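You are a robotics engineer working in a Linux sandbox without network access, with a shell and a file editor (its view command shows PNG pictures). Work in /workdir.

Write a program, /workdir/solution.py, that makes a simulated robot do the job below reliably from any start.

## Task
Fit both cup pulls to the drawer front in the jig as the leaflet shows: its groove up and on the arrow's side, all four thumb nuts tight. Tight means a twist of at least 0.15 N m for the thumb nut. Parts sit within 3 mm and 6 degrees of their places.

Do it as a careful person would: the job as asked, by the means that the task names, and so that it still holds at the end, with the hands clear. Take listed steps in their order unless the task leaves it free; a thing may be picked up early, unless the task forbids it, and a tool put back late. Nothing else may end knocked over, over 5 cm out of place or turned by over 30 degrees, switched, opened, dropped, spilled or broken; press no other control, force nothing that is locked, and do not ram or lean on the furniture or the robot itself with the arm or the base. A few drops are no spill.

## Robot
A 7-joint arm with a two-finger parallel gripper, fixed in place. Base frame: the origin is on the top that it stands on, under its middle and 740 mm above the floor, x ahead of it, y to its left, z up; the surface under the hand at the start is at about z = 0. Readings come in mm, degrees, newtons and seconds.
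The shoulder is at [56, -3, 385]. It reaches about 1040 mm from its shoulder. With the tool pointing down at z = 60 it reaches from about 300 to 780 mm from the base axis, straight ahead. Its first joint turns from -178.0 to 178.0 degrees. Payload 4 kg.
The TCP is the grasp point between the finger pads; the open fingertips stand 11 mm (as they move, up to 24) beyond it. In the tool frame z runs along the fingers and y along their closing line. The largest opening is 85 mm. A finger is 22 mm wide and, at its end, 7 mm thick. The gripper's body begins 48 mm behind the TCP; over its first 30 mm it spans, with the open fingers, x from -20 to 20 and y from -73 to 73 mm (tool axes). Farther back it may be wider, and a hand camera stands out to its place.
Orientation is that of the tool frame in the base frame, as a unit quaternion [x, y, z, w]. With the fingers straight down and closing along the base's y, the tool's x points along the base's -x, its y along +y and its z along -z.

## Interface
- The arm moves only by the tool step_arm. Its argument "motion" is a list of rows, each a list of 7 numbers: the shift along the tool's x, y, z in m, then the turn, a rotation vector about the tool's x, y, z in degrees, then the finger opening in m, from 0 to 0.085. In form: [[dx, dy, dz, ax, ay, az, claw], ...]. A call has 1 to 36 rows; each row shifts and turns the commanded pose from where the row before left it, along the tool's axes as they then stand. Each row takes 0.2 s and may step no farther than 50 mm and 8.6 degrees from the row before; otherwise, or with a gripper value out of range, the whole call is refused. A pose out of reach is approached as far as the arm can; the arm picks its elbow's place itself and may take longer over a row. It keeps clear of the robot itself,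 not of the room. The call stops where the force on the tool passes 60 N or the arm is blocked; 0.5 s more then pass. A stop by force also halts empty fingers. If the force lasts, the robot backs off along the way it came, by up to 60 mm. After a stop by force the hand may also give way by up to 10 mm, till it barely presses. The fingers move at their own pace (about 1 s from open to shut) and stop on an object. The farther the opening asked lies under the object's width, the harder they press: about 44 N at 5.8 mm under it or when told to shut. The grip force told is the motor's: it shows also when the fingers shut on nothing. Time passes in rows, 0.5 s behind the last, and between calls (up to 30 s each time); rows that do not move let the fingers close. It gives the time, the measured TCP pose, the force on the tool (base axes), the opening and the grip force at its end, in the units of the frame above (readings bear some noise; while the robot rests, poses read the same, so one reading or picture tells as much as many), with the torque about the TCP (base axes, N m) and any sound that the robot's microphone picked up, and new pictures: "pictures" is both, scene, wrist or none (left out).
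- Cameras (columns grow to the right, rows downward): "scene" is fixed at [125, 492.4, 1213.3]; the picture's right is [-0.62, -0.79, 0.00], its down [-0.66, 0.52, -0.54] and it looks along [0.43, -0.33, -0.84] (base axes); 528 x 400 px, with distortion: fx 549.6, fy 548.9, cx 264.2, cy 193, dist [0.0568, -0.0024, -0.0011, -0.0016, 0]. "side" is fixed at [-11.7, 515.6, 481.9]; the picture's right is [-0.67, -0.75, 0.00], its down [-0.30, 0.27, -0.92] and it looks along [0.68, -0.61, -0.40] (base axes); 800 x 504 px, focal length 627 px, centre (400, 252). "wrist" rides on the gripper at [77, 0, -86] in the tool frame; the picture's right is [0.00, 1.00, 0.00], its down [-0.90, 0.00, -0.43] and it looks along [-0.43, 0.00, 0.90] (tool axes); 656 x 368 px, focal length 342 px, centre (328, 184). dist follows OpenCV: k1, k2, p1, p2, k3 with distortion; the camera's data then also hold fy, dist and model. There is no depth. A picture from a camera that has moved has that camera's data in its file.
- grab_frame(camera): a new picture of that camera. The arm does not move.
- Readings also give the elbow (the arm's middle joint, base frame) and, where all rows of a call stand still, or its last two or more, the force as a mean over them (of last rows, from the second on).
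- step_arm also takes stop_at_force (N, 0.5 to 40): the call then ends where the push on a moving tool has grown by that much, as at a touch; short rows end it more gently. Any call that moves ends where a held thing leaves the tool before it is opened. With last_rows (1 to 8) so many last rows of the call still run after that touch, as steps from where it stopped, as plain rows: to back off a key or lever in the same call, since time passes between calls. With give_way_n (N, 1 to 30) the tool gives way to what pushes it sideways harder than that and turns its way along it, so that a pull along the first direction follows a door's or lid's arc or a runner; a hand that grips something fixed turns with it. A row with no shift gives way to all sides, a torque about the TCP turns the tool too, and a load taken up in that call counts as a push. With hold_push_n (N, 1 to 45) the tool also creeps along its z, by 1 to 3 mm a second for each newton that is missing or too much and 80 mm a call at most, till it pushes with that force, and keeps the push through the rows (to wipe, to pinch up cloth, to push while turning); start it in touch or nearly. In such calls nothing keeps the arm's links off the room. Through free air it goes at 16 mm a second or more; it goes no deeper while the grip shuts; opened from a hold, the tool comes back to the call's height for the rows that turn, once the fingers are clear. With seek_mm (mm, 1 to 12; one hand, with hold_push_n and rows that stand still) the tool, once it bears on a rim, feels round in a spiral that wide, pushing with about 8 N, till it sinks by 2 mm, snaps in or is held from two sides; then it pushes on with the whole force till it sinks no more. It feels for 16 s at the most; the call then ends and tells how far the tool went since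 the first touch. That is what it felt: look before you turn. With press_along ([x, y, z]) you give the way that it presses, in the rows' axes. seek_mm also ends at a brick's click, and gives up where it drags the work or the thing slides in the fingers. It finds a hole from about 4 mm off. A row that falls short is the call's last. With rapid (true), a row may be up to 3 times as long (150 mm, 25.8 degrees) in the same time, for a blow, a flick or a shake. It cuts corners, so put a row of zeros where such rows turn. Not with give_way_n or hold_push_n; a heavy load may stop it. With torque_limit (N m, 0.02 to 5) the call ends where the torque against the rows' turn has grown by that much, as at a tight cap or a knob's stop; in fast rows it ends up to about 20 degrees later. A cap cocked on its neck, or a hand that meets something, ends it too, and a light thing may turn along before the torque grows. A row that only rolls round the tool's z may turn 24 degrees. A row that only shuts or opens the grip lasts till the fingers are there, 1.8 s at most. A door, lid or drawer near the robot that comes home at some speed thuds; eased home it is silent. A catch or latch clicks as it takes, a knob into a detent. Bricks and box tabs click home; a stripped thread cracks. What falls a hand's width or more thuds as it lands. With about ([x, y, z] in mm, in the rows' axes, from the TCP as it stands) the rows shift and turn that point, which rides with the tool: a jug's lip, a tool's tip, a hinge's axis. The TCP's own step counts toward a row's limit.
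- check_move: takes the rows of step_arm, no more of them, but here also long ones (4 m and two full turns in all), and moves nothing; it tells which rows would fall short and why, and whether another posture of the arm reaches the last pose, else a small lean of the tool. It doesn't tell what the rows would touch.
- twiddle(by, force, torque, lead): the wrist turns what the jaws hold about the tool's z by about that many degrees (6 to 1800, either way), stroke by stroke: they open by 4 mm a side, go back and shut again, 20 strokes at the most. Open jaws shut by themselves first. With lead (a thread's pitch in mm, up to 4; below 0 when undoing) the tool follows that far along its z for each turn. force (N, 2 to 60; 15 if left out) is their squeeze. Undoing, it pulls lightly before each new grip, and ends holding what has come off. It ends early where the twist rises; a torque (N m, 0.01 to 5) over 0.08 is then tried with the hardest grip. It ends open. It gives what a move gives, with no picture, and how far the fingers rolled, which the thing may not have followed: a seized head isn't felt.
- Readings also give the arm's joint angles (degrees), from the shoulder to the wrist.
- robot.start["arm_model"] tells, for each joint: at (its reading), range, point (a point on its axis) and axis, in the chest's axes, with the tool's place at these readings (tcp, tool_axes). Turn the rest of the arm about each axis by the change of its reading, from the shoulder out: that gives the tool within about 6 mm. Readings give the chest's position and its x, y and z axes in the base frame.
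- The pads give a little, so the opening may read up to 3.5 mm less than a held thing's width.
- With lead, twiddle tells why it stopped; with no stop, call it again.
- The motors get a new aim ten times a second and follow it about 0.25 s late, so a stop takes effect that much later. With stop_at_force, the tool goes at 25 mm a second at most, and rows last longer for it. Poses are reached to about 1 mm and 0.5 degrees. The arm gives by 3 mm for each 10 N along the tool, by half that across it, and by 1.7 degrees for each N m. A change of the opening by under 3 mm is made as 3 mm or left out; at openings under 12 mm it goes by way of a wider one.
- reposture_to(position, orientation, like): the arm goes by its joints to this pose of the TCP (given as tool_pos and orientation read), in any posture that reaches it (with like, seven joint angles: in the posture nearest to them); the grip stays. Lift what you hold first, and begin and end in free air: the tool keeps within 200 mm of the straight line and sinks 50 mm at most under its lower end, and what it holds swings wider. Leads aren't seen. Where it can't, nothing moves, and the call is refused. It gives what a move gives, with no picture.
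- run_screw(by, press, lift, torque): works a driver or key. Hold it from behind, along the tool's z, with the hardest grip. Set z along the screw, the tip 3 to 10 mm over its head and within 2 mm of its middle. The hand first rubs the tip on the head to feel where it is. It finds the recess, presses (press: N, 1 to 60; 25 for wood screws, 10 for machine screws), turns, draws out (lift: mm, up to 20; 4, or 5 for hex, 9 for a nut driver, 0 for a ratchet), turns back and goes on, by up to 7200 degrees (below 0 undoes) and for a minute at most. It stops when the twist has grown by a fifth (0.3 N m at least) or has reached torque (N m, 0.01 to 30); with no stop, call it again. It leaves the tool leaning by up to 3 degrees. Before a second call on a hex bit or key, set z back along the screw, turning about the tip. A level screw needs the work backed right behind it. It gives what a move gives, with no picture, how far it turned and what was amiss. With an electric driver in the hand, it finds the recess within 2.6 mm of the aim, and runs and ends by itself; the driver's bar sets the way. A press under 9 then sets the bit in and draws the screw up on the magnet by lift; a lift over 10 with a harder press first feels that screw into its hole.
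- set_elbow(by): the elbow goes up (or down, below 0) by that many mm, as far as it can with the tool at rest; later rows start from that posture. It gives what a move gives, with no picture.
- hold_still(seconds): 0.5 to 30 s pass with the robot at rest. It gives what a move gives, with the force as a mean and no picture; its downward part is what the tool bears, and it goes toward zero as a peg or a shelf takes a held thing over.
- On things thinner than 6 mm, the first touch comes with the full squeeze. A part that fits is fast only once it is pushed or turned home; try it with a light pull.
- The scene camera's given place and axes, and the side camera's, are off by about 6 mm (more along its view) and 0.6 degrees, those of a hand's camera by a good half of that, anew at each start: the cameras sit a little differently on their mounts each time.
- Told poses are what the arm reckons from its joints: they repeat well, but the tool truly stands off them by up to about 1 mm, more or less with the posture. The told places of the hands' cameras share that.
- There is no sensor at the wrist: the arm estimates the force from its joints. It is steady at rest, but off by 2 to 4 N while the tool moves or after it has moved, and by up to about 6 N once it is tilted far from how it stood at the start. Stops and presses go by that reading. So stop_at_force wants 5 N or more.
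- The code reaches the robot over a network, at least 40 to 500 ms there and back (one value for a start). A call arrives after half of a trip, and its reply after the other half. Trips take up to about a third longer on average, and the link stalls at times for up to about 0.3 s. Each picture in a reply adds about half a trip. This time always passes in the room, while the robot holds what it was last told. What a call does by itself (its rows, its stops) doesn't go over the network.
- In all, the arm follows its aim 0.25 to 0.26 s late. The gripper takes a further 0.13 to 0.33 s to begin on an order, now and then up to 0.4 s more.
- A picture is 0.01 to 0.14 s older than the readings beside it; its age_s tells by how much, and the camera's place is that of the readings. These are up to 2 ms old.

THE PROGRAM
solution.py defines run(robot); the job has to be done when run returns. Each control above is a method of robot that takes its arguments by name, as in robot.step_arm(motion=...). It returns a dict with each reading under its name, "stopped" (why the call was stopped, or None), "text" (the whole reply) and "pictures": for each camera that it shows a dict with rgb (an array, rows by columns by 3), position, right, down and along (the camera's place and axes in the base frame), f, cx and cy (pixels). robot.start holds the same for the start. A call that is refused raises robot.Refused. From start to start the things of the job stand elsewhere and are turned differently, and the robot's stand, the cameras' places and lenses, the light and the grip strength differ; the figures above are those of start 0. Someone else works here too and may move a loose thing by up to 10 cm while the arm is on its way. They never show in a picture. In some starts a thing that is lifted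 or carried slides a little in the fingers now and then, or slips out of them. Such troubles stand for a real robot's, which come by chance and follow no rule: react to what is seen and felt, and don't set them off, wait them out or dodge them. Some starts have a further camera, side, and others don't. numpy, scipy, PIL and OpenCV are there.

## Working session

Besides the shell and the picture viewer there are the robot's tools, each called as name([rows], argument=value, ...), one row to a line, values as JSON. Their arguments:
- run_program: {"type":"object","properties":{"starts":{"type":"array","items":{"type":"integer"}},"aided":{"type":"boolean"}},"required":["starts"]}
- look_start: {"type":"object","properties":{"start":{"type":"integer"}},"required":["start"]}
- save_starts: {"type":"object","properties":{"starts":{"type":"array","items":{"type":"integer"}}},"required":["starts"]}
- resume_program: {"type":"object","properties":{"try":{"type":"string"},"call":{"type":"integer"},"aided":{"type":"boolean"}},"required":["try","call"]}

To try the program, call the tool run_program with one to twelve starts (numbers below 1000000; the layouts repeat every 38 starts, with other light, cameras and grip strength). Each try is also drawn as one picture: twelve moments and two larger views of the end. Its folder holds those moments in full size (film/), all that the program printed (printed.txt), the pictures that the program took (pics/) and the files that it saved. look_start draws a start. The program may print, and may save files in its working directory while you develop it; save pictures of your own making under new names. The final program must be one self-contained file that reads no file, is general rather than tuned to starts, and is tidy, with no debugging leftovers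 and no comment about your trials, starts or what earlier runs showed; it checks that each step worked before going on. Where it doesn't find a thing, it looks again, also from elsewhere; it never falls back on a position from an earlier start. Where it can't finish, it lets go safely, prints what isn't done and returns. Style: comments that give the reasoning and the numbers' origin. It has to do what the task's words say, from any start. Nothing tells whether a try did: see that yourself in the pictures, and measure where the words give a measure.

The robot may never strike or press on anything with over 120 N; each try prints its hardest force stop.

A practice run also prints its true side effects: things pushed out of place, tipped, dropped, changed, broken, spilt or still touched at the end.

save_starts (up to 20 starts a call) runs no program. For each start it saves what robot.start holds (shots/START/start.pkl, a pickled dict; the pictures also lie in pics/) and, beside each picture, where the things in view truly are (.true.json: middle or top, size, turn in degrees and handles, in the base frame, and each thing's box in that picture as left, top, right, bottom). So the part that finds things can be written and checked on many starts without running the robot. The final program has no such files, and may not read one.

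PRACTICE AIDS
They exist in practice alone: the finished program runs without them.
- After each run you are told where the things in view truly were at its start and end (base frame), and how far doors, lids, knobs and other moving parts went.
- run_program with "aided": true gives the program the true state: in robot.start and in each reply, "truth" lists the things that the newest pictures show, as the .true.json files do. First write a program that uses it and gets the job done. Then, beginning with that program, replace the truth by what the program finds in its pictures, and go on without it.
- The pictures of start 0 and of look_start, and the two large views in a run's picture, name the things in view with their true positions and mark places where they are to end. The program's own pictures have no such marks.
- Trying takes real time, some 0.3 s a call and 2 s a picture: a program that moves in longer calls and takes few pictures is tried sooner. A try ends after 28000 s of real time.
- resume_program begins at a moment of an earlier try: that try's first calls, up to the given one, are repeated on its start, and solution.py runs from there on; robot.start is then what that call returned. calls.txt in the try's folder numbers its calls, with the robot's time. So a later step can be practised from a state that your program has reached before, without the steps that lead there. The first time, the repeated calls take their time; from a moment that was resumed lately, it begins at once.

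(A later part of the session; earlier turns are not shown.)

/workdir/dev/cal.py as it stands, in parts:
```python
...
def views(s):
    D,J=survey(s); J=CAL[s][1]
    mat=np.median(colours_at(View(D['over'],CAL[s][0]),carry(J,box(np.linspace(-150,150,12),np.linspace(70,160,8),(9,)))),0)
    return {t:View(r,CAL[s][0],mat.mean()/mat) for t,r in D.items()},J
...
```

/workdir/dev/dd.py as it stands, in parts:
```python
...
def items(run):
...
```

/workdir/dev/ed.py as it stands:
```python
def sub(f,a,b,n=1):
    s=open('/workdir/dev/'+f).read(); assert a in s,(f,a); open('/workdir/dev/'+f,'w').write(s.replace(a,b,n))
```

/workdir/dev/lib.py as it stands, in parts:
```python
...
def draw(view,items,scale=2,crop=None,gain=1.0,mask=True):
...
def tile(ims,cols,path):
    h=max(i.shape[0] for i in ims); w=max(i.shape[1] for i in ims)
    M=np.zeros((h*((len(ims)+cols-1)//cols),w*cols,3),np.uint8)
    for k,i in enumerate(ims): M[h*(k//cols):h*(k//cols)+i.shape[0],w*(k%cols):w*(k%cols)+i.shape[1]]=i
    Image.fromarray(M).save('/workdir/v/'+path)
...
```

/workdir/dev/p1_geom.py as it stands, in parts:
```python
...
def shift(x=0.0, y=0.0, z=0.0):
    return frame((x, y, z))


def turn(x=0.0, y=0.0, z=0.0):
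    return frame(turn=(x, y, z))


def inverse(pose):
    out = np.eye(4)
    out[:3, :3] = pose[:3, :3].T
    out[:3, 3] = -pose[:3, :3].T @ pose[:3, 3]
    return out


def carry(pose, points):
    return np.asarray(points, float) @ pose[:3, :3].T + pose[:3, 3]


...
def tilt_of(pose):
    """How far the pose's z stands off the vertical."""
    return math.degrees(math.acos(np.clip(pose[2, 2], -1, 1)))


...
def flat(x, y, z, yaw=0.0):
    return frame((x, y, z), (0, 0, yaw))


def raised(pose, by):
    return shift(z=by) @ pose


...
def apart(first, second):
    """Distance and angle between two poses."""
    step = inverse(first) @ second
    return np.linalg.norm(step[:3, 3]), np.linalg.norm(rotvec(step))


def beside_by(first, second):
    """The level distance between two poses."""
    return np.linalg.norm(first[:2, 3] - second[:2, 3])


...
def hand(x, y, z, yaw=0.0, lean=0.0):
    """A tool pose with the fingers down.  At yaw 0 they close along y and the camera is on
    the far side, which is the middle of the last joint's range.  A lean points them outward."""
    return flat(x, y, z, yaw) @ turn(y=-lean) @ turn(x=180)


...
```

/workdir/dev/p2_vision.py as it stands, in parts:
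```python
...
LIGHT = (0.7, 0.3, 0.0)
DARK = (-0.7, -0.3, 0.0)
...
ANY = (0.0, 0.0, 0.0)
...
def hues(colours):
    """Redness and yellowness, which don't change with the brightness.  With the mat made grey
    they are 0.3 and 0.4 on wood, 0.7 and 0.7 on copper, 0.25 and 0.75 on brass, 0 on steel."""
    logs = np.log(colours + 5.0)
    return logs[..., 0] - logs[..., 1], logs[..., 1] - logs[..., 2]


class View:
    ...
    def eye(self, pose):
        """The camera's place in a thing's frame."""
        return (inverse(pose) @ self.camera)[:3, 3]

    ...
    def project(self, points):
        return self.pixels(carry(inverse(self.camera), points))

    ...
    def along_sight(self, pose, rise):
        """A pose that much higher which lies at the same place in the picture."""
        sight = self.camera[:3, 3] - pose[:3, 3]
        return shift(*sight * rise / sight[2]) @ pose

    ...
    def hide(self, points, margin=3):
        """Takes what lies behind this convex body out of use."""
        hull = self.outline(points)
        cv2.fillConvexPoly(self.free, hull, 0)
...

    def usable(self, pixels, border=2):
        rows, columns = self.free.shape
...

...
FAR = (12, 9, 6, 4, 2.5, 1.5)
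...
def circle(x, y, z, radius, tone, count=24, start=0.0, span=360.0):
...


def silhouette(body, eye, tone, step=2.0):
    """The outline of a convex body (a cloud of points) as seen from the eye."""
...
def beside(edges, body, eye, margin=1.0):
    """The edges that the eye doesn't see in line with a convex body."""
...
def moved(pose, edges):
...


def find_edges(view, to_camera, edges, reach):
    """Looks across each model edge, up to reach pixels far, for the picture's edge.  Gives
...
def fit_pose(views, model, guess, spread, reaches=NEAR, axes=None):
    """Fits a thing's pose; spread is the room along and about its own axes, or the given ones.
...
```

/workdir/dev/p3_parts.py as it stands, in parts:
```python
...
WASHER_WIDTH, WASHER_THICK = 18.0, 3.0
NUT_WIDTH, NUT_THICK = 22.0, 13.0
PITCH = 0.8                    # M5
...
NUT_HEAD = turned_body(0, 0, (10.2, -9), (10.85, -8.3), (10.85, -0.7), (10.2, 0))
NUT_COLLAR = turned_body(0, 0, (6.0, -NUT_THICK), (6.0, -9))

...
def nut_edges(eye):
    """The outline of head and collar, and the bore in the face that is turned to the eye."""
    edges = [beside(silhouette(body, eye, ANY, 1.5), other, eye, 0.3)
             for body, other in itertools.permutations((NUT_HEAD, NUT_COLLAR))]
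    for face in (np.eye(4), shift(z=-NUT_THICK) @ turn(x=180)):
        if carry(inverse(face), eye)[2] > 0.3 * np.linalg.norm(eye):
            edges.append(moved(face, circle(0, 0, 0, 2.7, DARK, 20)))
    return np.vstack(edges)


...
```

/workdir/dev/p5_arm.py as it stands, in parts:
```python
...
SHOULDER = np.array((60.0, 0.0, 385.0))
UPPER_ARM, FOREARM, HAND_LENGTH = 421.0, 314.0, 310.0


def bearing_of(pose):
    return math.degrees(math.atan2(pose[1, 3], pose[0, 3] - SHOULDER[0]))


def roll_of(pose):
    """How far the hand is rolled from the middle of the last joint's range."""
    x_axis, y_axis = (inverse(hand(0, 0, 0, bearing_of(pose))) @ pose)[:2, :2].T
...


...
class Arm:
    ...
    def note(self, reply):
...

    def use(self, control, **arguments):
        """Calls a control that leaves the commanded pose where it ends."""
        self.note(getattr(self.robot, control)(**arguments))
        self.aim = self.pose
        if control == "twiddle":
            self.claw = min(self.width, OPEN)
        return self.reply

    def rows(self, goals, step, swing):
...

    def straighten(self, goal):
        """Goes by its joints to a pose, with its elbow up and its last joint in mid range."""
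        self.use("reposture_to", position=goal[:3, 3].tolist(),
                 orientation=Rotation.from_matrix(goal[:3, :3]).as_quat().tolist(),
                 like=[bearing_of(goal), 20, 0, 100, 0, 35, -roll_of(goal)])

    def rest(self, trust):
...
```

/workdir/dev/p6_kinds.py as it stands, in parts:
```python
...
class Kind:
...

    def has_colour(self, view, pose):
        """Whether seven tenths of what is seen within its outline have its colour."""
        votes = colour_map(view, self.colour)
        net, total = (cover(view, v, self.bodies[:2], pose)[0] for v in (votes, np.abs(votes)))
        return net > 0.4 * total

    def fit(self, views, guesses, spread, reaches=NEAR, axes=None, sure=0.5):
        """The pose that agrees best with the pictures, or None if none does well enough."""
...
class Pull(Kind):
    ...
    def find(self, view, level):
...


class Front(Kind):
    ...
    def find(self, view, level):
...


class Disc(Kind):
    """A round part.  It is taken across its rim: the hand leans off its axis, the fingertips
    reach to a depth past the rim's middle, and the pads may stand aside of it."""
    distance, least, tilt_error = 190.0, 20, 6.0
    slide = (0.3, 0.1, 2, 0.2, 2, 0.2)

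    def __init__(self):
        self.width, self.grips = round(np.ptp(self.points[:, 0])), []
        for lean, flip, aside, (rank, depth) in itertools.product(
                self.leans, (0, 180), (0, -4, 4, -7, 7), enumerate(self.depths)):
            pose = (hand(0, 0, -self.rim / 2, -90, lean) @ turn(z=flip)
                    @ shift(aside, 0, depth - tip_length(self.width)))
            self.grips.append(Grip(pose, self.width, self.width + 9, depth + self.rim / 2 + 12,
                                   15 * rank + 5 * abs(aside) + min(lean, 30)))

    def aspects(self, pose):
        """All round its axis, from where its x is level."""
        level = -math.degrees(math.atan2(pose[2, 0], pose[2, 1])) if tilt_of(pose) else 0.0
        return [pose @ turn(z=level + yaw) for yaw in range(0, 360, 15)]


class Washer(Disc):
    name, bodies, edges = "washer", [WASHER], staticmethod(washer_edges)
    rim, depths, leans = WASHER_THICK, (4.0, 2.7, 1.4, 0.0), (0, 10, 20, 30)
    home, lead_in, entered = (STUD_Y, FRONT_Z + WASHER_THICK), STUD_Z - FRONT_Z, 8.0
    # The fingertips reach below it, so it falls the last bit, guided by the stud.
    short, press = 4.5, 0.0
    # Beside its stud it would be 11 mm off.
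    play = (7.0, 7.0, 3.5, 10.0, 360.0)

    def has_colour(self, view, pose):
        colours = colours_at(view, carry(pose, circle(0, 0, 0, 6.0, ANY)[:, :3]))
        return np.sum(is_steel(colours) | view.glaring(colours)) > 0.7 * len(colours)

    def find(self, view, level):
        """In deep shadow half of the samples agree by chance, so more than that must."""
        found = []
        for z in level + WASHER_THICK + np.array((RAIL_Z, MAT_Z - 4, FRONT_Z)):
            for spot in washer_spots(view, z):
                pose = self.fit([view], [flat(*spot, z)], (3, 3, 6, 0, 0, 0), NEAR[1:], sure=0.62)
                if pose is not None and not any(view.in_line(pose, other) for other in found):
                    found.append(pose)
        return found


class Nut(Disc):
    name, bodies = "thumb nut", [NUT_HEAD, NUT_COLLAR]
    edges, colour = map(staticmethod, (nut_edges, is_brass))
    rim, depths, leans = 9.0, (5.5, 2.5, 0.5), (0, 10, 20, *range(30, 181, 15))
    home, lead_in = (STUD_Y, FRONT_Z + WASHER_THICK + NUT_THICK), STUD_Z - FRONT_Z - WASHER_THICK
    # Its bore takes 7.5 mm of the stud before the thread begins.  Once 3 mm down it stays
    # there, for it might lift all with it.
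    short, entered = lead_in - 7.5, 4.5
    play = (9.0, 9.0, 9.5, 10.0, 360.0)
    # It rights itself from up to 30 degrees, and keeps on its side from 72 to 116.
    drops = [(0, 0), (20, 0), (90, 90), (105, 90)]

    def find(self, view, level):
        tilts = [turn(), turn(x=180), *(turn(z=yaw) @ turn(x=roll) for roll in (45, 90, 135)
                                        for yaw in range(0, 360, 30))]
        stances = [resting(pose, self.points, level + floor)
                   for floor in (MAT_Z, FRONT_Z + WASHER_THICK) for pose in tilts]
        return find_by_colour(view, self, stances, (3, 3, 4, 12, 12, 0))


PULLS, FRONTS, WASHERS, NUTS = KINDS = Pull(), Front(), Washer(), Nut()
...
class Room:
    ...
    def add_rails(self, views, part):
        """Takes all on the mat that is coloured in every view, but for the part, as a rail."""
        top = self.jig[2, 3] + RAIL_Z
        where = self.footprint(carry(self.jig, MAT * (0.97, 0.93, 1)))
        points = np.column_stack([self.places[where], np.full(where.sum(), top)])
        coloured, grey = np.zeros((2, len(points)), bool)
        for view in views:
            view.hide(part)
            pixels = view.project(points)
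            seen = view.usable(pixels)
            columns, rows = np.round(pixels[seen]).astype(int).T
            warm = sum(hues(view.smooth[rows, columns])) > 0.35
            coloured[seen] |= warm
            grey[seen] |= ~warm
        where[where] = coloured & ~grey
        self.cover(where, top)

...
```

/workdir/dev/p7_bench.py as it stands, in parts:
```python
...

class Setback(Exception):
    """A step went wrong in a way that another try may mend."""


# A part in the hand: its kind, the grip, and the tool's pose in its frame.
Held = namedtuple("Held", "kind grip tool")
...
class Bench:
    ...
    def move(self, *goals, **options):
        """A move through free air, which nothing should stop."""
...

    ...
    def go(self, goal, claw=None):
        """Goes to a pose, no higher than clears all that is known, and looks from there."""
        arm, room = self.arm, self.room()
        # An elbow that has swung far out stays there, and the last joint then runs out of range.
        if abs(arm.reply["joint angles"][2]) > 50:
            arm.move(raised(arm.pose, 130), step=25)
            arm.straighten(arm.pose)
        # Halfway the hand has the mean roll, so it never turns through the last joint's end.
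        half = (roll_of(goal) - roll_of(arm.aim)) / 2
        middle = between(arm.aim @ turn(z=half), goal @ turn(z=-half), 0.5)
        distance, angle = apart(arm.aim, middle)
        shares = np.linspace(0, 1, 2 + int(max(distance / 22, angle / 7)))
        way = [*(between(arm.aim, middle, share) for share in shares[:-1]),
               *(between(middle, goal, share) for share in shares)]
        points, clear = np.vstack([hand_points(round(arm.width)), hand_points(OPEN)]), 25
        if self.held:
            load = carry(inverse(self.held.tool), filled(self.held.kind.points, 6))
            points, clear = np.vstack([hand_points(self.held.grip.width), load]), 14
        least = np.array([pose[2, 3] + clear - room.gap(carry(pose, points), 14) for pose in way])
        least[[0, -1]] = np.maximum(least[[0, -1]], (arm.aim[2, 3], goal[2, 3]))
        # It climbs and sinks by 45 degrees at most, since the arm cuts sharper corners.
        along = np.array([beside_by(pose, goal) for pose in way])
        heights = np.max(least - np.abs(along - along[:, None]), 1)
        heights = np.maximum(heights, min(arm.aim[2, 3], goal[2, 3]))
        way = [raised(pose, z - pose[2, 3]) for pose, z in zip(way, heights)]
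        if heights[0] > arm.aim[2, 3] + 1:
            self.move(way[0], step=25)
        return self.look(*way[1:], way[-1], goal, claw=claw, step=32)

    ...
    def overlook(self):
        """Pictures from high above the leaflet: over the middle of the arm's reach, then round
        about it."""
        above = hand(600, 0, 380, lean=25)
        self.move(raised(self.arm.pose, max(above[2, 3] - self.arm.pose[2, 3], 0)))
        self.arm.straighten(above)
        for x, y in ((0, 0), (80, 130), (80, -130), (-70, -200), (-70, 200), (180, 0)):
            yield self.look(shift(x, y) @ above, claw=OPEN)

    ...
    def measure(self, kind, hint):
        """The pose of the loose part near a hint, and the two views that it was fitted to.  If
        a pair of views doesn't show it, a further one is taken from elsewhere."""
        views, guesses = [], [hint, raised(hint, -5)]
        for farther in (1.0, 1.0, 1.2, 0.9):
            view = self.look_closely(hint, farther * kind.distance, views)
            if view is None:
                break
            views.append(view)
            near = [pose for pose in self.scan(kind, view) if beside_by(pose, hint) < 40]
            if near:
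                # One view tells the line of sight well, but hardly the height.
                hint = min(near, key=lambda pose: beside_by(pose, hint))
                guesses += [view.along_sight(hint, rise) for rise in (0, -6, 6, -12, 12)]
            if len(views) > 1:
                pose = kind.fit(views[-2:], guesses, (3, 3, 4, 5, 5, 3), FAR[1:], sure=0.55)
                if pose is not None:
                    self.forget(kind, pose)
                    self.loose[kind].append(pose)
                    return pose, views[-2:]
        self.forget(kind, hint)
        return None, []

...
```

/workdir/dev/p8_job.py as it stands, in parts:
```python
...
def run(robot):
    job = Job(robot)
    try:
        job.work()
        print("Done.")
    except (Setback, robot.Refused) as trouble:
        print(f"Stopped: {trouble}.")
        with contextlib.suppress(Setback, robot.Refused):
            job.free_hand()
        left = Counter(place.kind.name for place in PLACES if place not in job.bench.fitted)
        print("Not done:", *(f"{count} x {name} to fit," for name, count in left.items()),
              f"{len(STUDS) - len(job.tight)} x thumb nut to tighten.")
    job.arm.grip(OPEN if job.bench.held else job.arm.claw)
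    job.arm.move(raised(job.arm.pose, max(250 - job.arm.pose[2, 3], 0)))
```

```bash
cd /workdir/dev; cat rp.py xl.py x7.py dd.py gv.py lib.py ed.py b1.py b2.py
```

```text
"""offline replay: python rp.py RUN [new] [v]   (RUN like 017_start1)"""
import sys,pickle,glob,traceback,numpy as np,cv2
from PIL import Image
np.set_printoptions(precision=1,suppress=True,linewidth=170)
def load(run):
    f=open(f'/workdir/runs/{run}/log.pkl','rb'); L=[]
    while True:
        try: L.append(pickle.load(f))
        except Exception: break
    return L
def dec(r):
    r=dict(r)
    if r.get('pictures'): r['pictures']={c:{**p,'rgb':cv2.imdecode(p['rgb'],1)} for c,p in r['pictures'].items()}
    return r
class End(BaseException): pass
class Fake:
    class Refused(Exception): pass
    def __init__(s,run,verbose=False):
        s.L=load(run); s.i=0; s.start=dec(s.L[0][2]); s.last=s.start; s.verbose=verbose; s.warned=False
    def __getattr__(s,name):
        def call(**kw):
            s.i+=1
            if s.i>=len(s.L): print('log ends'); raise End()
            n,k,r=s.L[s.i]
            if n!=name or k.get('pictures')!=kw.get('pictures'): print('diverged at',s.i,n,name); raise End()
            if 'refused' in r: raise s.Refused(r['refused'])
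            s.last=dec(r)
            if s.verbose and (r.get('stopped') or name=='twiddle' or s.verbose>1): print('   #%d'%s.i,name,{a:b for a,b in k.items() if a not in('motion','pictures','press_along')},np.array(r['tool_pos']),'w',r['grip_width'],'F',np.array(r['contact_force']),r.get('fingers rolled',''),(r['stopped'] or '').replace('the force on the tool changed by as much as was asked','touch').split('; the comm')[0][:110])
            return s.last
        return call
def source(run,new):
    if new: return ''.join(open(f).read() for f in sorted(glob.glob('/workdir/dev/p[0-9]*_*.py')))
    return open(f'/workdir/runs/{run}/solution.py').read().split('\nimport pickle as _pickle')[0]
def env(run,new):
    G={}; exec(compile(source(run,new),'sol','exec'),G); return G
def fmt(G,p,J=None):
    if p is None: return 'None'
    q=p if J is None else G['inverse'](J)@p
    e=G['Rotation'].from_matrix(q[:3,:3]).as_euler('ZYX',degrees=True)
    return '(%.1f %.1f %.1f|%.1f %.1f %.1f)'%(*q[:3,3],*e)
def trace(G,R):
    def wrap(cls,name,after):
        f=getattr(G[cls],name)
        def g(self,*a,**k):
            pre=getattr(getattr(self,'bench',self),'held',None)
            out=f(self,*a,**k); after(self,a,out,pre); return out
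        setattr(G[cls],name,g)
    F=lambda p,J=None: fmt(G,p,J)
    def truth(p,kind):
        T=[t for t in R.last.get('truth',[]) if kind.name.split()[-1] in t['name']]
        if not T or p is None: return ''
        t=min(T,key=lambda t:np.linalg.norm(np.array(t['centre'][:2])-p[:2,3])); return 'true %s y%s t%s'%(np.array(t['centre']),t.get('yaw'),t.get('tilt'))
    wrap('Bench','calibrate',lambda s,a,o,p:print('#%d jig'%R.i,F(s.jig),'mount',F(s.mount,G['NOMINAL_MOUNT']),s.balance))
    wrap('Bench','survey',lambda s,a,o,p:[print(' ',k.name,[np.round((G['inverse'](s.jig)@q)[:3,3]).astype(int).tolist() for q in v]) for k,v in s.loose.items()])
    wrap('Bench','measure',lambda s,a,o,p:print('#%d measure'%R.i,a[0].name,F(o[0]),truth(o[0],a[0])))
    if hasattr(G['Bench'],'sits'):
        wrap('Bench','sits',lambda s,a,o,p:G['beside_by'](a[1],a[0].pose(s.jig))>20 or print('#%d  sits'%R.i,o,F(a[1],a[0].pose(s.jig))))
        wrap('Room','plan',lambda s,a,o,p:(o and o[3]) or print('#%d  plan'%R.i,o and ('park',F(o[2],s.jig))))
        wrap('Bench','follow_jig',lambda s,a,o,p:print('#%d jig'%R.i,F(s.jig)))
    wrap('Job','take',lambda s,a,o,p:print('#%d  took'%R.i,'lean %.0f roll %.0f'%(G['lean_of'](s.arm.pose),G['roll_of'](s.arm.pose)),'w',s.arm.width,'cost',a[3].cost,'off',F(s.bench.held.tool,a[3].pose)))
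    wrap('Job','check_hold',lambda s,a,o,p:s.bench.held is p or print('#%d  SLID'%R.i,F(G['inverse'](s.bench.held.tool)@p.tool)))
    wrap('Job','seat_of',lambda s,a,o,p:print('#%d  seat'%R.i,F(o,a[0].pose(s.bench.jig))))
    wrap('Job','insert',lambda s,a,o,p:print('#%d  in'%R.i,F(s.arm.pose@G['inverse'](s.bench.held.tool),a[0].pose(s.bench.jig))))
def play(run,new=False,verbose=1,hook=None,quiet=False):
    G=env(run,new); R=Fake(run,0 if quiet else verbose)
    if not quiet: trace(G,R)
    if hook: hook(G,R)
    try: G['run'](R)
    except End: pass
    return G,R
if __name__=='__main__':
    play(sys.argv[1],'new' in sys.argv,2 if 'v' in sys.argv else 1)


import pickle as _pickle, traceback as _tb
_run = run
class _Logged:
    def __init__(self, robot):
        self._r = robot; self.start = robot.start; self.Refused = robot.Refused
        self._f = open('log.pkl', 'wb'); self._put('start', {}, robot.start)
    def _put(self, name, kw, r):
        r = dict(r)
        if r.get('pictures'):
            r['pictures'] = {c: {**p, 'rgb': cv2.imencode('.png', np.ascontiguousarray(p['rgb'][..., :3]))[1]} for c, p in r['pictures'].items() if c == 'wrist'}
        _pickle.dump((name, kw, r), self._f); self._f.flush()
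    def __getattr__(self, name):
        def call(**kw):
            try: r = getattr(self._r, name)(**kw)
            except self.Refused as e:
                self._put(name, kw, {'refused': str(e)}); raise
            self._put(name, kw, r); return r
        return call
def run(robot):
    _run(_Logged(robot))

def run(robot):
    job = Job(robot); b = job.bench; arm = job.arm
    job.survey(); J = b.jig
    spots = []
    def pick(kind, grips):
        for hint in b.hints(kind, J @ shift(-400, 0)):
            pose, views = b.measure(kind, hint)
            if pose is None: continue
            room = b.room(without=pose); room.add_rails(views, carry(pose, kind.points))
            pose = kind.levelled(views, pose)
            c, part, g = min(((g.cost + room.strain(p, g, (4,)), p, g) for g in grips for p in kind.aspects(pose)), key=lambda t: t[0])
            if c < math.inf:
                job.take(kind, pose, part, g); return g
    def drop(tool, kind):
        b.go(tool); arm.grip(60); b.held = None; arm.move(still=3); b.move(raised(arm.aim, 40))
    try:
        g45 = [g for g in NUTS.grips if abs(lean_of(g.pose) - 45) < 1 and g.cost <= 60 and g.pose[2, 0] < 0]
        for (x, lean, z) in ((170, 85, 70), (90, 75, 60), (20, 45, 45), (-50, 50, 70)):
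            try:
                g = pick(NUTS, g45)
                drop(hand(*carry(J, (x - 20, 100, z)), 0, lean), NUTS)
            except Setback as e: print(e); job.free_hand()
        for (x, y, lean, z) in ((-110, 120, 0, 70), (-100, 45, 20, 90), (-180, 20, 30, 110), (-240, 50, 0, 70)):
            try:
                b.loose[WASHERS] = [p for p in b.loose[WASHERS] if p[2, 3] > 15]
                pick(WASHERS, WASHERS.grips)
                drop(hand(*carry(J, (x, y, z)), 0, lean), WASHERS)
            except Setback as e: print(e); job.free_hand()
    except Exception as e: print('E', repr(e))
    seen = []
    for spot in (*ALONG_MAT, *ROUND_ABOUT[5:]):
        b.look_at(J @ shift(*spot), 270)
        for t in arm.reply['truth']:
            if ('nut' in t['name'] or 'washer' in t['name']) and all(np.linalg.norm(np.subtract(t['centre'], s['centre'])) > 3 for s in seen): seen.append(t)
    for t in seen:
        print(t['name'][:1], *map(int, t['centre']), t['tilt'], end='; ')
        vs = []
        for k in range(3):
            v = b.look_closely(flat(*t['centre']), 190, vs)
            if v: vs.append(v)
import gv
from lib import *
def items(run):
    V,jig,L=gv.get(run)
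    pics=[i for i in range(len(L)) if L[i][2].get('pictures')]
    seen=[]
    txt=open(f'/workdir/runs/{run}/printed.txt').read().strip().split('\n')[-1]
    rows=[list(map(int,t.split()[1:])) for t in txt.split(';') if t.strip()]
    pics=pics[-3*len(rows):]
    for k,r in enumerate(rows):
        yield r,[V(i) for i in pics[3*k:3*k+3]],jig
if __name__=='__main__':
    ims=[]
    for run in ('019_start1','019_start4','019_start6'):
        for r,vs,jig in items(run):
            if r[2]==11 or r[3]==180:
                for v in vs[:(3 if r[2]==16 else 2)]:
                    u,y=v.project(np.array(r[:3],float)).astype(int); ims.append(draw(v,[],3 if r[2]==16 else 3,(u-32,y-32,u+32,y+32),1.2))
    tile(ims,6,'a.png')
"""collect the calibrated views of a run: dict call -> reply, plus mount/balance/jig"""
from rp import *
import lib
from lib import View
def get(run):
    import os
    p=f'/workdir/runs/{run}/cal.pkl'
    if not os.path.exists(p):
        out={}
        def hook(G,R):
            f=G['Bench'].calibrate
            def g(s,*a):
                f(s,*a); out.update(mount=s.mount,balance=s.balance,jig=s.jig); raise End()
            G['Bench'].calibrate=g
        play(run,hook=hook,quiet=True); pickle.dump(out,open(p,'wb'))
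    C=pickle.load(open(p,'rb')); L=load(run)
    return (lambda i: View(dec(L[i][2]),C['mount'],C['balance'])),C['jig'],L
import glob,sys
_src=''.join(open(f).read() for f in sorted(glob.glob('/workdir/dev/p[0-9]*_*.py')))
exec(compile(_src,'parts','exec'))
from PIL import Image
def draw(view,items,scale=2,crop=None,gain=1.0,mask=True):
    im=np.clip(view.rgb*gain,0,255).astype(np.uint8)
    if mask: im=np.where(view.free[...,None]>0,im,im//2+np.uint8([0,0,50]))
    im=cv2.resize(np.ascontiguousarray(im),None,fx=scale,fy=scale,interpolation=cv2.INTER_CUBIC)
    for pose,model,*c in items:
        e=model((inverse(pose)@view.camera)[:3,3]) if callable(model) else model
        for u,v in (view.project(carry(pose,e[:,:3]))+.5)*scale-.5:
            if abs(u)<9999 and abs(v)<9999: cv2.circle(im,(int(round(u*8)),int(round(v*8))),8,c[0] if c else (0,255,0),-1,shift=3)
    if crop: im=im[int(crop[1]*scale):int(crop[3]*scale),int(crop[0]*scale):int(crop[2]*scale)]
    return im
def tile(ims,cols,path):
    h=max(i.shape[0] for i in ims); w=max(i.shape[1] for i in ims)
    M=np.zeros((h*((len(ims)+cols-1)//cols),w*cols,3),np.uint8)
    for k,i in enumerate(ims): M[h*(k//cols):h*(k//cols)+i.shape[0],w*(k%cols):w*(k%cols)+i.shape[1]]=i
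    Image.fromarray(M).save('/workdir/v/'+path)
np.set_printoptions(precision=2,suppress=True,linewidth=160)
def sub(f,a,b,n=1):
    s=open('/workdir/dev/'+f).read(); assert a in s,(f,a); open('/workdir/dev/'+f,'w').write(s.replace(a,b,n))
from cal import *
import time,gv
for s in S[:int(sys.argv[1])]:
    V,J=views(s); out=[]
    for tag,kind in (('small',NUTS),('nut',NUTS),('over',NUTS),('pulls',PULLS),('pullL',PULLS)):
        t=time.time(); ps=kind.find(V[tag],J[2,3])
        out.append('%s %.1fs '%(tag,time.time()-t)+' '.join('%d,%d,%d/%d'%(*(inverse(J)@p)[:3,3],tilt_of(p)) for p in ps))
    print(s,' | '.join(out))
V,J,L=gv.get('018_start10')
for i in (425,428,430,439):
    print(i,[(p[:3,3].round(1),p[:3,2].round(2),round(tilt_of(p))) for p in NUTS.find(V(i),0)])
from lib import *
import pickle,time
def show(name,room,kind,pose,place):
    t=time.time(); w=room.plan(kind,pose,raised(place.pose(room.jig),kind.short))
    print(name,'%.1fs'%(time.time()-t),None if w is None else 'last %s w %d cost %d pick lean %.0f roll %.0f; end %s tilt %.0f lean %.0f roll %.0f'%(w[3],w[1].width,w[1].cost,lean_of(w[0]@w[1].pose),roll_of(w[0]@w[1].pose),w[2][:3,3].round(),tilt_of(w[2]),lean_of(w[2]@w[1].pose),roll_of(w[2]@w[1].pose)))
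    return w
if __name__=='__main__':
    jig,rests,loose,pose=pickle.load(open('/tmp/st_018_start0_31.pkl','rb'))
    room=Room(jig)
    for r in rests: room.add(r,CRADLE)
    show('L0',room,PULLS,pose,PLACES[1])
    show('pull',room,PULLS,rests[0],PLACES[1])
    for roll in (25,113,-90,-126): show('pull roll %d'%roll,room,PULLS,resting(flat(700,70,0,20)@turn(x=roll),PULL,9),PLACES[1])
    room.add(PLACES[2].pose(jig),[FRONT])
    show('washer',room,WASHERS,flat(355,-55,20),PLACES[3])
    show('washer mat',room,WASHERS,flat(355,-55,12),PLACES[3])
    for roll in (0,48,90,180):
        for yaw in (0,90,-90)[:1 if roll in(0,180) else 3]:
            show('nut %d %d'%(roll,yaw),room,NUTS,resting(flat(400,20,0,yaw)@turn(x=roll),NUTS.points,9),PLACES[8])
```

```bash
cd /workdir/dev; cat > c1.py <<'E'
from dd import *
import time
for run in ('019_start1','019_start4','019_start6'):
    for r,vs,jig in items(run):
        if r[2]>13 and r[2]<17 or r[3]>5 :
            print(run,r)
            for v in vs:
                t=time.time(); ps=[p for p in NUTS.find(v,jig[2,3]) if np.linalg.norm(p[:2,3]-r[:2])<30]
                print('   %.1fs'%(time.time()-t),[(p[:3,3].round(1),round(tilt_of(p))) for p in ps])
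E
python c1.py; for r in 1 4 6; do tail -1 ../runs/019_start$r/printed.txt; done
```

```text
019_start1 [555, 62, 11, 180]
   0.2s []
   0.3s []
   0.5s []
019_start1 [415, 65, 16, 0]
   0.7s []
   0.8s []
   0.4s [(array([415.3,  64.8,  22.3]), 14)]
019_start1 [815, 111, 16, 180]
   0.2s [(array([820.6, 106.7,  20.5]), 87)]
   0.2s [(array([815.1, 110.9,  21.8]), 14)]
   0.2s [(array([815.1, 110.8,  23.3]), 18)]
019_start1 [398, 141, 16, 0]
   0.6s [(array([396.7, 141.8,  11.4]), 169)]
   0.8s [(array([398. , 138.2,   9.8]), 167)]
   0.5s [(array([399.6, 140.9,  23.2]), 0)]
019_start1 [355, 125, 16, 0]
   1.0s [(array([355.4, 125. ,  22.6]), 2)]
   1.0s [(array([354.7, 123.6,  11.8]), 169)]
   0.6s [(array([356.6, 124.9,  23.9]), 4)]
019_start4 [516, -33, 11, 180]
   0.2s []
   0.3s []
   0.8s []
019_start4 [365, -35, 16, 0]
   0.9s []
   0.9s []
   0.6s [(array([366.3, -34.5,  21.8]), 40)]
019_start4 [305, -35, 16, 0]
   1.2s [(array([304.8, -35.5,  21.8]), 3)]
   1.1s [(array([305.5, -35.2,  22.5]), 4)]
   1.1s [(array([304.6, -35. ,  21.5]), 2)]
019_start4 [365, 25, 16, 0]
   0.9s [(array([363.6,  26. ,  10.3]), 169)]
   0.9s [(array([364.1,  23.4,  11.2]), 169)]
   0.6s [(array([365.4,  24.5,  22. ]), 0)]
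019_start4 [305, 25, 16, 0]
   1.1s [(array([305. ,  24.8,  21.8]), 3)]
   1.0s [(array([305.1,  24.7,  21.9]), 3)]
   1.2s [(array([303.6,  25.7,  10.9]), 169)]
019_start6 [365, 115, 16, 0]
   0.8s []
   0.8s []
   0.8s []
019_start6 [768, 160, 16, 180]
   0.2s [(array([773.7, 157.2,  18.8]), 89)]
   0.2s [(array([768.4, 161. ,  11.9]), 179)]
   0.2s [(array([767.3, 158.9,  22.4]), 18)]
019_start6 [357, 167, 16, 0]
   0.6s [(array([355.8, 166.8,  11.4]), 169)]
   0.8s [(array([357.6, 166.3,  21.7]), 6)]
   0.8s [(array([355.3, 167.4,  17. ]), 23)]
019_start6 [305, 175, 16, 0]
   0.9s [(array([304. , 174.8,  11.5]), 169)]
   0.8s [(array([305.6, 174.2,  21.8]), 5)]
   0.6s [(array([306.2, 174.3,  22.7]), 2)]
t 408 71 24 0; t 555 62 11 180; t 481 30 11 0; t 540 131 11 0; t 415 65 16 0; t 815 111 16 180; t 398 141 16 0; t 355 125 16 0; t 360 -31 24 0; t 489 38 11 0; t 711 21 11 0; t 516 -33 11 180; t 365 -35 16 0; t 305 -35 16 0; t 365 25 16 0; t 305 25 16 0; t 359 112 24 0; t 499 112 11 0; t 710 171 11 0; t 491 172 11 0; t 365 115 16 0; t 768 160 16 180; t 357 167 16 0; t 305 175 16 0; 
```

```bash
cd /workdir/dev; cat > c2.py <<'E'
from dd import *
ims=[]
for run in ('019_start1','019_start4','019_start6'):
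    for r,vs,jig in items(run):
        if r[2]==16:
            for v in vs:
                u,y=v.project(np.array(r[:3],float)).astype(int)
                pose=flat(r[0],r[1],22) if r[3]==0 else flat(r[0],r[1],9)@turn(x=180)
                ims.append(draw(v,[],3,(u-30,y-30,u+30,y+30),1.0))
tile(ims,9,'a.png')
E
python c2.py
```

```text
(no output)
```

View /workdir/v/a.png

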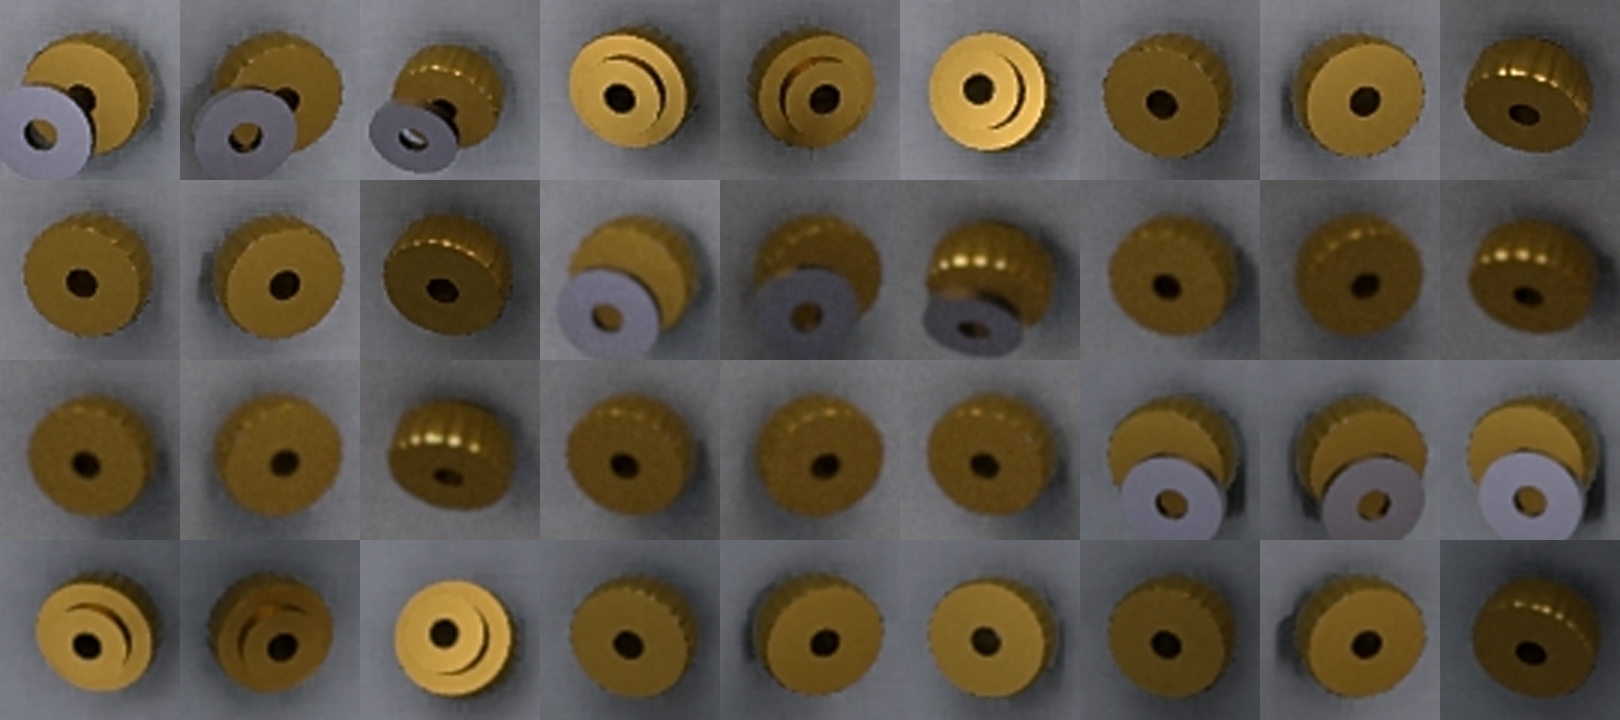

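```bash
cd /workdir/dev; cat > c3.py <<'E'
from dd import *
ims=[]
for run in ('019_start1','019_start6'):
    for r,vs,jig in items(run):
        if r[2]==16 and r[3]==180:
            pose=flat(r[0],r[1],9)@turn(x=180)
            pose,share,count=fit_pose(vs,nut_edges,pose,(3,3,3,0,0,0),FAR[1:]); print(pose[:3,3],share,count)
            for R in (6,6.5,7,7.5):
                def ring(eye):
                    up=shift(z=-13)@turn(x=180); e=carry(inverse(up),eye)
                    return moved(up,circle(0,0,0,R,LIGHT,12,math.degrees(math.atan2(e[1],e[0]))-60,120))
                out=[]
                for v in vs:
                    ed,at,n,c=find_edges(v,inverse(v.camera)@pose,ring(v.eye(pose)),2.5)
                    miss=((v.project(carry(pose,ed[:,:3]))-at)*n).sum(1); out.append((np.median(miss).round(2),np.median(c).round(2)))
                print(R,out)
E
python c3.py
```

```text
[815.33 110.97   9.71] 0.9035087719298246 206
6 [(np.float64(2.05), np.float64(0.65)), (np.float64(1.59), np.float64(0.41)), (np.float64(1.77), np.float64(0.59))]
6.5 [(np.float64(1.13), np.float64(0.65)), (np.float64(0.72), np.float64(0.41)), (np.float64(0.81), np.float64(0.59))]
7 [(np.float64(0.24), np.float64(0.65)), (np.float64(-0.22), np.float64(0.41)), (np.float64(-0.14), np.float64(0.6))]
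7.5 [(np.float64(-0.64), np.float64(0.64)), (np.float64(-1.11), np.float64(0.41)), (np.float64(-1.11), np.float64(0.59))]
[767.37 159.34   8.29] 0.9385964912280702 214
6 [(np.float64(1.75), np.float64(0.5)), (np.float64(1.63), np.float64(0.29)), (np.float64(1.73), np.float64(0.5))]
6.5 [(np.float64(0.89), np.float64(0.5)), (np.float64(0.88), np.float64(0.31)), (np.float64(0.81), np.float64(0.51))]
7 [(np.float64(0.01), np.float64(0.5)), (np.float64(-0.03), np.float64(0.31)), (np.float64(-0.11), np.float64(0.51))]
7.5 [(np.float64(-0.89), np.float64(0.5)), (np.float64(-0.93), np.float64(0.31)), (np.float64(-1.03), np.float64(0.5))]
```

```bash
cd /workdir/dev; cat > ed1.py <<'E'
from ed import sub
sub('p3_parts.py','(6.0, -NUT_THICK), (6.0, -9))','(7.0, -NUT_THICK), (7.0, -9))')
sub('p3_parts.py','''    """The outline of head and collar, and the bore in the face that is turned to the eye."""
    edges = [beside(silhouette(body, eye, ANY, 1.5), other, eye, 0.3)
             for body, other in itertools.permutations((NUT_HEAD, NUT_COLLAR))]
    for face in (np.eye(4), shift(z=-NUT_THICK) @ turn(x=180)):
        if carry(inverse(face), eye)[2] > 0.3 * np.linalg.norm(eye):
            edges.append(moved(face, circle(0, 0, 0, 2.7, DARK, 20)))
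    return np.vstack(edges)
''','''    """The outline of head and collar, the bore in the face that is turned to the eye, and the
    near rim of the collar, which tells its two faces apart."""
    edges = [beside(silhouette(body, eye, ANY, 1.5), other, eye, 0.3)
             for body, other in itertools.permutations((NUT_HEAD, NUT_COLLAR))]
    bore = circle(0, 0, 0, 2.7, DARK, 20)
    if eye[2] > 0.3 * np.linalg.norm(eye):
        edges.append(bore)
    elif eye[2] < -0.3 * np.linalg.norm(eye):
        rim = circle(0, 0, 0, 7.0, LIGHT, 10, math.degrees(math.atan2(-eye[1], eye[0])) - 60, 120)
        edges.append(moved(shift(z=-NUT_THICK) @ turn(x=180), np.vstack([bore, rim])))
    return np.vstack(edges)
''')
sub('p3_parts.py','NUT_WIDTH, NUT_THICK = 22.0, 13.0','NUT_THICK = 13.0')
# arm
sub('p7_bench.py','''class Setback(Exception):
    """A step went wrong in a way that another try may mend."""


''','')
sub('p5_arm.py','''UPPER_ARM, FOREARM, HAND_LENGTH = 421.0, 314.0, 310.0

''','''UPPER_ARM, FOREARM, HAND_LENGTH = 421.0, 314.0, 310.0
# Over the middle of the arm's reach, and higher than the leaflet.
ABOVE = hand(600, 0, 380, lean=25)


class Setback(Exception):
    """A step went wrong in a way that another try may mend."""

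''')
sub('p5_arm.py','''        self.note(getattr(self.robot, control)(**arguments))
        self.aim = self.pose
''','''        try:
            self.note(getattr(self.robot, control)(**arguments))
        except self.robot.Refused as refusal:
            raise Setback(f"{control} was refused ({refusal})") from None
        self.aim = self.pose
''')
sub('p5_arm.py','''    def straighten(self, goal):
        """Goes by its joints to a pose, with its elbow up and its last joint in mid range."""
        self.use("reposture_to", position=goal[:3, 3].tolist(),
                 orientation=Rotation.from_matrix(goal[:3, :3]).as_quat().tolist(),
                 like=[bearing_of(goal), 20, 0, 100, 0, 35, -roll_of(goal)])
''','''    def rise(self):
        """Goes straight up, out of the way of all on the table, as far as it can."""
        self.move(raised(self.pose, max(ABOVE[2, 3] - self.pose[2, 3], 0)))

    def straighten(self):
        """Goes up and, by its joints, to a posture with the elbow up and each joint in mid
        range."""
        self.rise()
        self.use("reposture_to", position=ABOVE[:3, 3].tolist(), like=[0, 20, 0, 100, 0, 35, 0],
                 orientation=Rotation.from_matrix(ABOVE[:3, :3]).as_quat().tolist())
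''')
sub('p7_bench.py','''            arm.move(raised(arm.pose, 130), step=25)
            arm.straighten(arm.pose)
''','''            arm.straighten()
''')
sub('p7_bench.py','''        above = hand(600, 0, 380, lean=25)
        self.move(raised(self.arm.pose, max(above[2, 3] - self.arm.pose[2, 3], 0)))
        self.arm.straighten(above)
''','''        self.arm.straighten()
''')
sub('p7_bench.py','@ above, claw','@ ABOVE, claw')
sub('p8_job.py','    job.arm.move(raised(job.arm.pose, max(250 - job.arm.pose[2, 3], 0)))','    job.arm.rise()')
sub('p8_job.py','except (Setback, robot.Refused) as trouble','except Setback as trouble')
sub('p8_job.py','suppress(Setback, robot.Refused)','suppress(Setback)')
# kinds
sub('p6_kinds.py','''    def has_colour(self, view, pose):
        """Whether seven''','''    def lookalikes(self, pose):
        """The poses that one picture may not tell from this one."""
        return [pose]

    def has_colour(self, view, pose):
        """Whether seven''')
sub('p6_kinds.py','''        for lean, flip, aside, (rank, depth) in itertools.product(
                self.leans, (0, 180), (0, -4, 4, -7, 7), enumerate(self.depths)):''','''        for lean, flip, aside, (depth, cost) in itertools.product(
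                self.leans, (0, 180), (0, -4, 4, -7, 7), self.depths.items()):''')
sub('p6_kinds.py','15 * rank + 5 * abs(aside)','cost + 5 * abs(aside)')
sub('p6_kinds.py','rim, depths, leans = WASHER_THICK, (4.0, 2.7, 1.4, 0.0), (0, 10, 20, 30)','rim, depths, leans = WASHER_THICK, {4.0: 0, 2.7: 15, 1.4: 120}, (0, 10, 20, 30)')
sub('p6_kinds.py','9.0, (5.5, 2.5, 0.5), (0,','9.0, {5.5: 0, 2.5: 15, 0.5: 60}, (0,')
sub('p6_kinds.py','''    reach to a depth past the rim's middle, and the pads may stand aside of it."""''','''    reach to a depth past the rim's middle, and the pads may stand aside of it.  Each depth has
    a cost, since a part that is nipped by the very tips tilts out of them."""''')
sub('p6_kinds.py','''(90, 90), (105, 90)]

''','''(90, 90), (105, 90)]

    def lookalikes(self, pose):
        """Its head is the same either way up, and the bore in the collar mimics a tilt."""
        head = pose @ shift(z=-self.rim / 2)
        return [stance @ turn(x=roll) @ shift(z=self.rim / 2)
                for stance in (head, shift(*head[:3, 3])) for roll in (0, 180)]

''')
sub('p6_kinds.py','''        coloured, grey = np.zeros((2, len(points)), bool)
        for view in views:
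            view.hide(part)
            pixels = view.project(points)
            seen = view.usable(pixels)
            columns, rows = np.round(pixels[seen]).astype(int).T
            warm = sum(hues(view.smooth[rows, columns])) > 0.35
            coloured[seen] |= warm
            grey[seen] |= ~warm
        where[where] = coloured & ~grey
''','''        rail = np.ones(len(points), bool)
        for view in views:
            view.hide(part, 1)
            pixels = view.project(points)
            rail &= view.usable(pixels)
            columns, rows = np.round(pixels[rail]).astype(int).T
            rail[rail] = sum(hues(view.smooth[rows, columns])) > 0.35
        where[where] = rail
''')
sub('p7_bench.py','''                pose = kind.fit(views[-2:], guesses, (3, 3, 4, 5, 5, 3), FAR[1:], sure=0.55)
''','''                likely = [pose for guess in guesses for pose in kind.lookalikes(guess)]
                pose = kind.fit(views[-2:], likely, (3, 3, 4, 5, 5, 3), FAR[1:], sure=0.55)
''')
E
python ed1.py; cat > c4.py <<'E'
from dd import *
import time
def meas(kind,vs,hint,jig):
    guesses=[hint,raised(hint,-5)]
    for v in vs:
        near=[p for p in kind.find(v,jig[2,3]) if beside_by(p,hint)<40]
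        if near:
            hint=min(near,key=lambda p:beside_by(p,hint)); guesses+=[v.along_sight(hint,r) for r in (0,-6,6,-12,12)]
    likely=[p for g in guesses for p in kind.lookalikes(g)]
    fits=[fit_pose(vs,kind.edges,g,(3,3,4,5,5,3),FAR[1:]) for g in likely]
    up=max([f[1]*f[2] for f in fits if tilt_of(f[0])<90],default=0); dn=max([f[1]*f[2] for f in fits if tilt_of(f[0])>90],default=0)
    p=kind.fit(vs,likely,(3,3,4,5,5,3),FAR[1:],sure=0.55)
    return 'None' if p is None else '%s t%.0f (%.0f/%.0f) n%d'%(p[:3,3].round(1),tilt_of(p),up,dn,len(likely))
for run in ('019_start1','019_start4','019_start6'):
    for r,vs,jig in items(run):
        kind=NUTS if r[2]==16 else WASHERS
        t=time.time()
        print(r,meas(kind,vs[:2],flat(r[0]+2,r[1]-2,20),jig),'|',meas(kind,vs[1:],flat(r[0]+2,r[1]-2,20),jig),'%.1fs'%(time.time()-t))
E
python c4.py
```

```text
[408, 71, 24, 0] [408.3  70.8  25. ] t1 (45/0) n12 | [408.3  70.9  25.2] t0 (72/0) n12 5.4s
[555, 62, 11, 180] [555.1  61.7  12.7] t2 (56/0) n12 | [555.   61.5  12.1] t0 (80/0) n12 5.4s
[481, 30, 11, 0] [481.   30.4  12.4] t0 (34/0) n7 | [481.1  30.6  12.5] t2 (52/0) n7 3.0s
[540, 131, 11, 0] [540.1 131.3  13.7] t8 (51/0) n12 | [540.3 131.3  12.5] t0 (87/0) n12 6.5s
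[415, 65, 16, 0] None | None 5.0s
[815, 111, 16, 180] [815.3 110.9   9.8] t179 (74/151) n48 | [815.2 110.7   9.8] t179 (100/158) n48 4.4s
[398, 141, 16, 0] [398.1 141.   22.1] t1 (127/89) n48 | [398.1 141.   22. ] t1 (131/83) n48 6.7s
[355, 125, 16, 0] [355.2 125.1  22.1] t0 (150/104) n48 | [355.1 124.9  22.1] t1 (146/87) n48 7.6s
[360, -31, 24, 0] [360.  -31.5  24.9] t1 (37/0) n7 | None 5.6s
[489, 38, 11, 0] [489.   37.1  12.3] t0 (85/0) n12 | [488.6  37.2  12. ] t0 (98/0) n12 8.2s
[711, 21, 11, 0] [710.6  21.2  11.4] t1 (72/0) n12 | [710.4  21.1  11. ] t2 (70/0) n12 4.7s
[516, -33, 11, 180] [516.3 -33.5  11.7] t0 (38/0) n7 | [516.5 -33.4  11.8] t1 (62/0) n7 6.5s
[365, -35, 16, 0] None | None 5.5s
[305, -35, 16, 0] [304.7 -35.4  21.3] t0 (138/81) n48 | [305.  -35.3  21.8] t1 (150/76) n48 9.1s
[365, 25, 16, 0] [364.9  24.6  21.6] t0 (131/94) n48 | [364.9  24.6  21.7] t1 (147/84) n48 7.7s
[305, 25, 16, 0] [304.9  24.7  21.7] t0 (140/85) n48 | [304.9  24.7  21.7] t1 (146/91) n48 8.5s
[359, 112, 24, 0] [359.6 111.   25.9] t7 (61/0) n12 | [359.6 110.8  24.4] t0 (62/0) n12 5.9s
[499, 112, 11, 0] [498.7 110.6  11.4] t1 (75/0) n12 | [498.7 110.5  11.2] t1 (89/0) n12 6.7s
[710, 171, 11, 0] [710.4 170.3  11.2] t0 (77/0) n12 | [710.2 170.6  11.7] t2 (68/0) n12 4.8s
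[491, 172, 11, 0] [490.7 170.6  12.4] t6 (52/0) n12 | [490.8 170.8  11.3] t1 (91/0) n12 6.5s
[365, 115, 16, 0] None | None 4.3s
[768, 160, 16, 180] [767.5 159.5   8.5] t180 (84/158) n48 | [767.3 159.3   8.3] t180 (87/153) n48 4.3s
[357, 167, 16, 0] [357.2 166.3  21.6] t0 (136/94) n48 | [357.1 166.3  21.7] t2 (120/81) n48 6.9s
[305, 175, 16, 0] [305.3 174.4  21.9] t1 (123/91) n48 | [305.3 174.1  21.6] t1 (131/68) n48 7.5s
```

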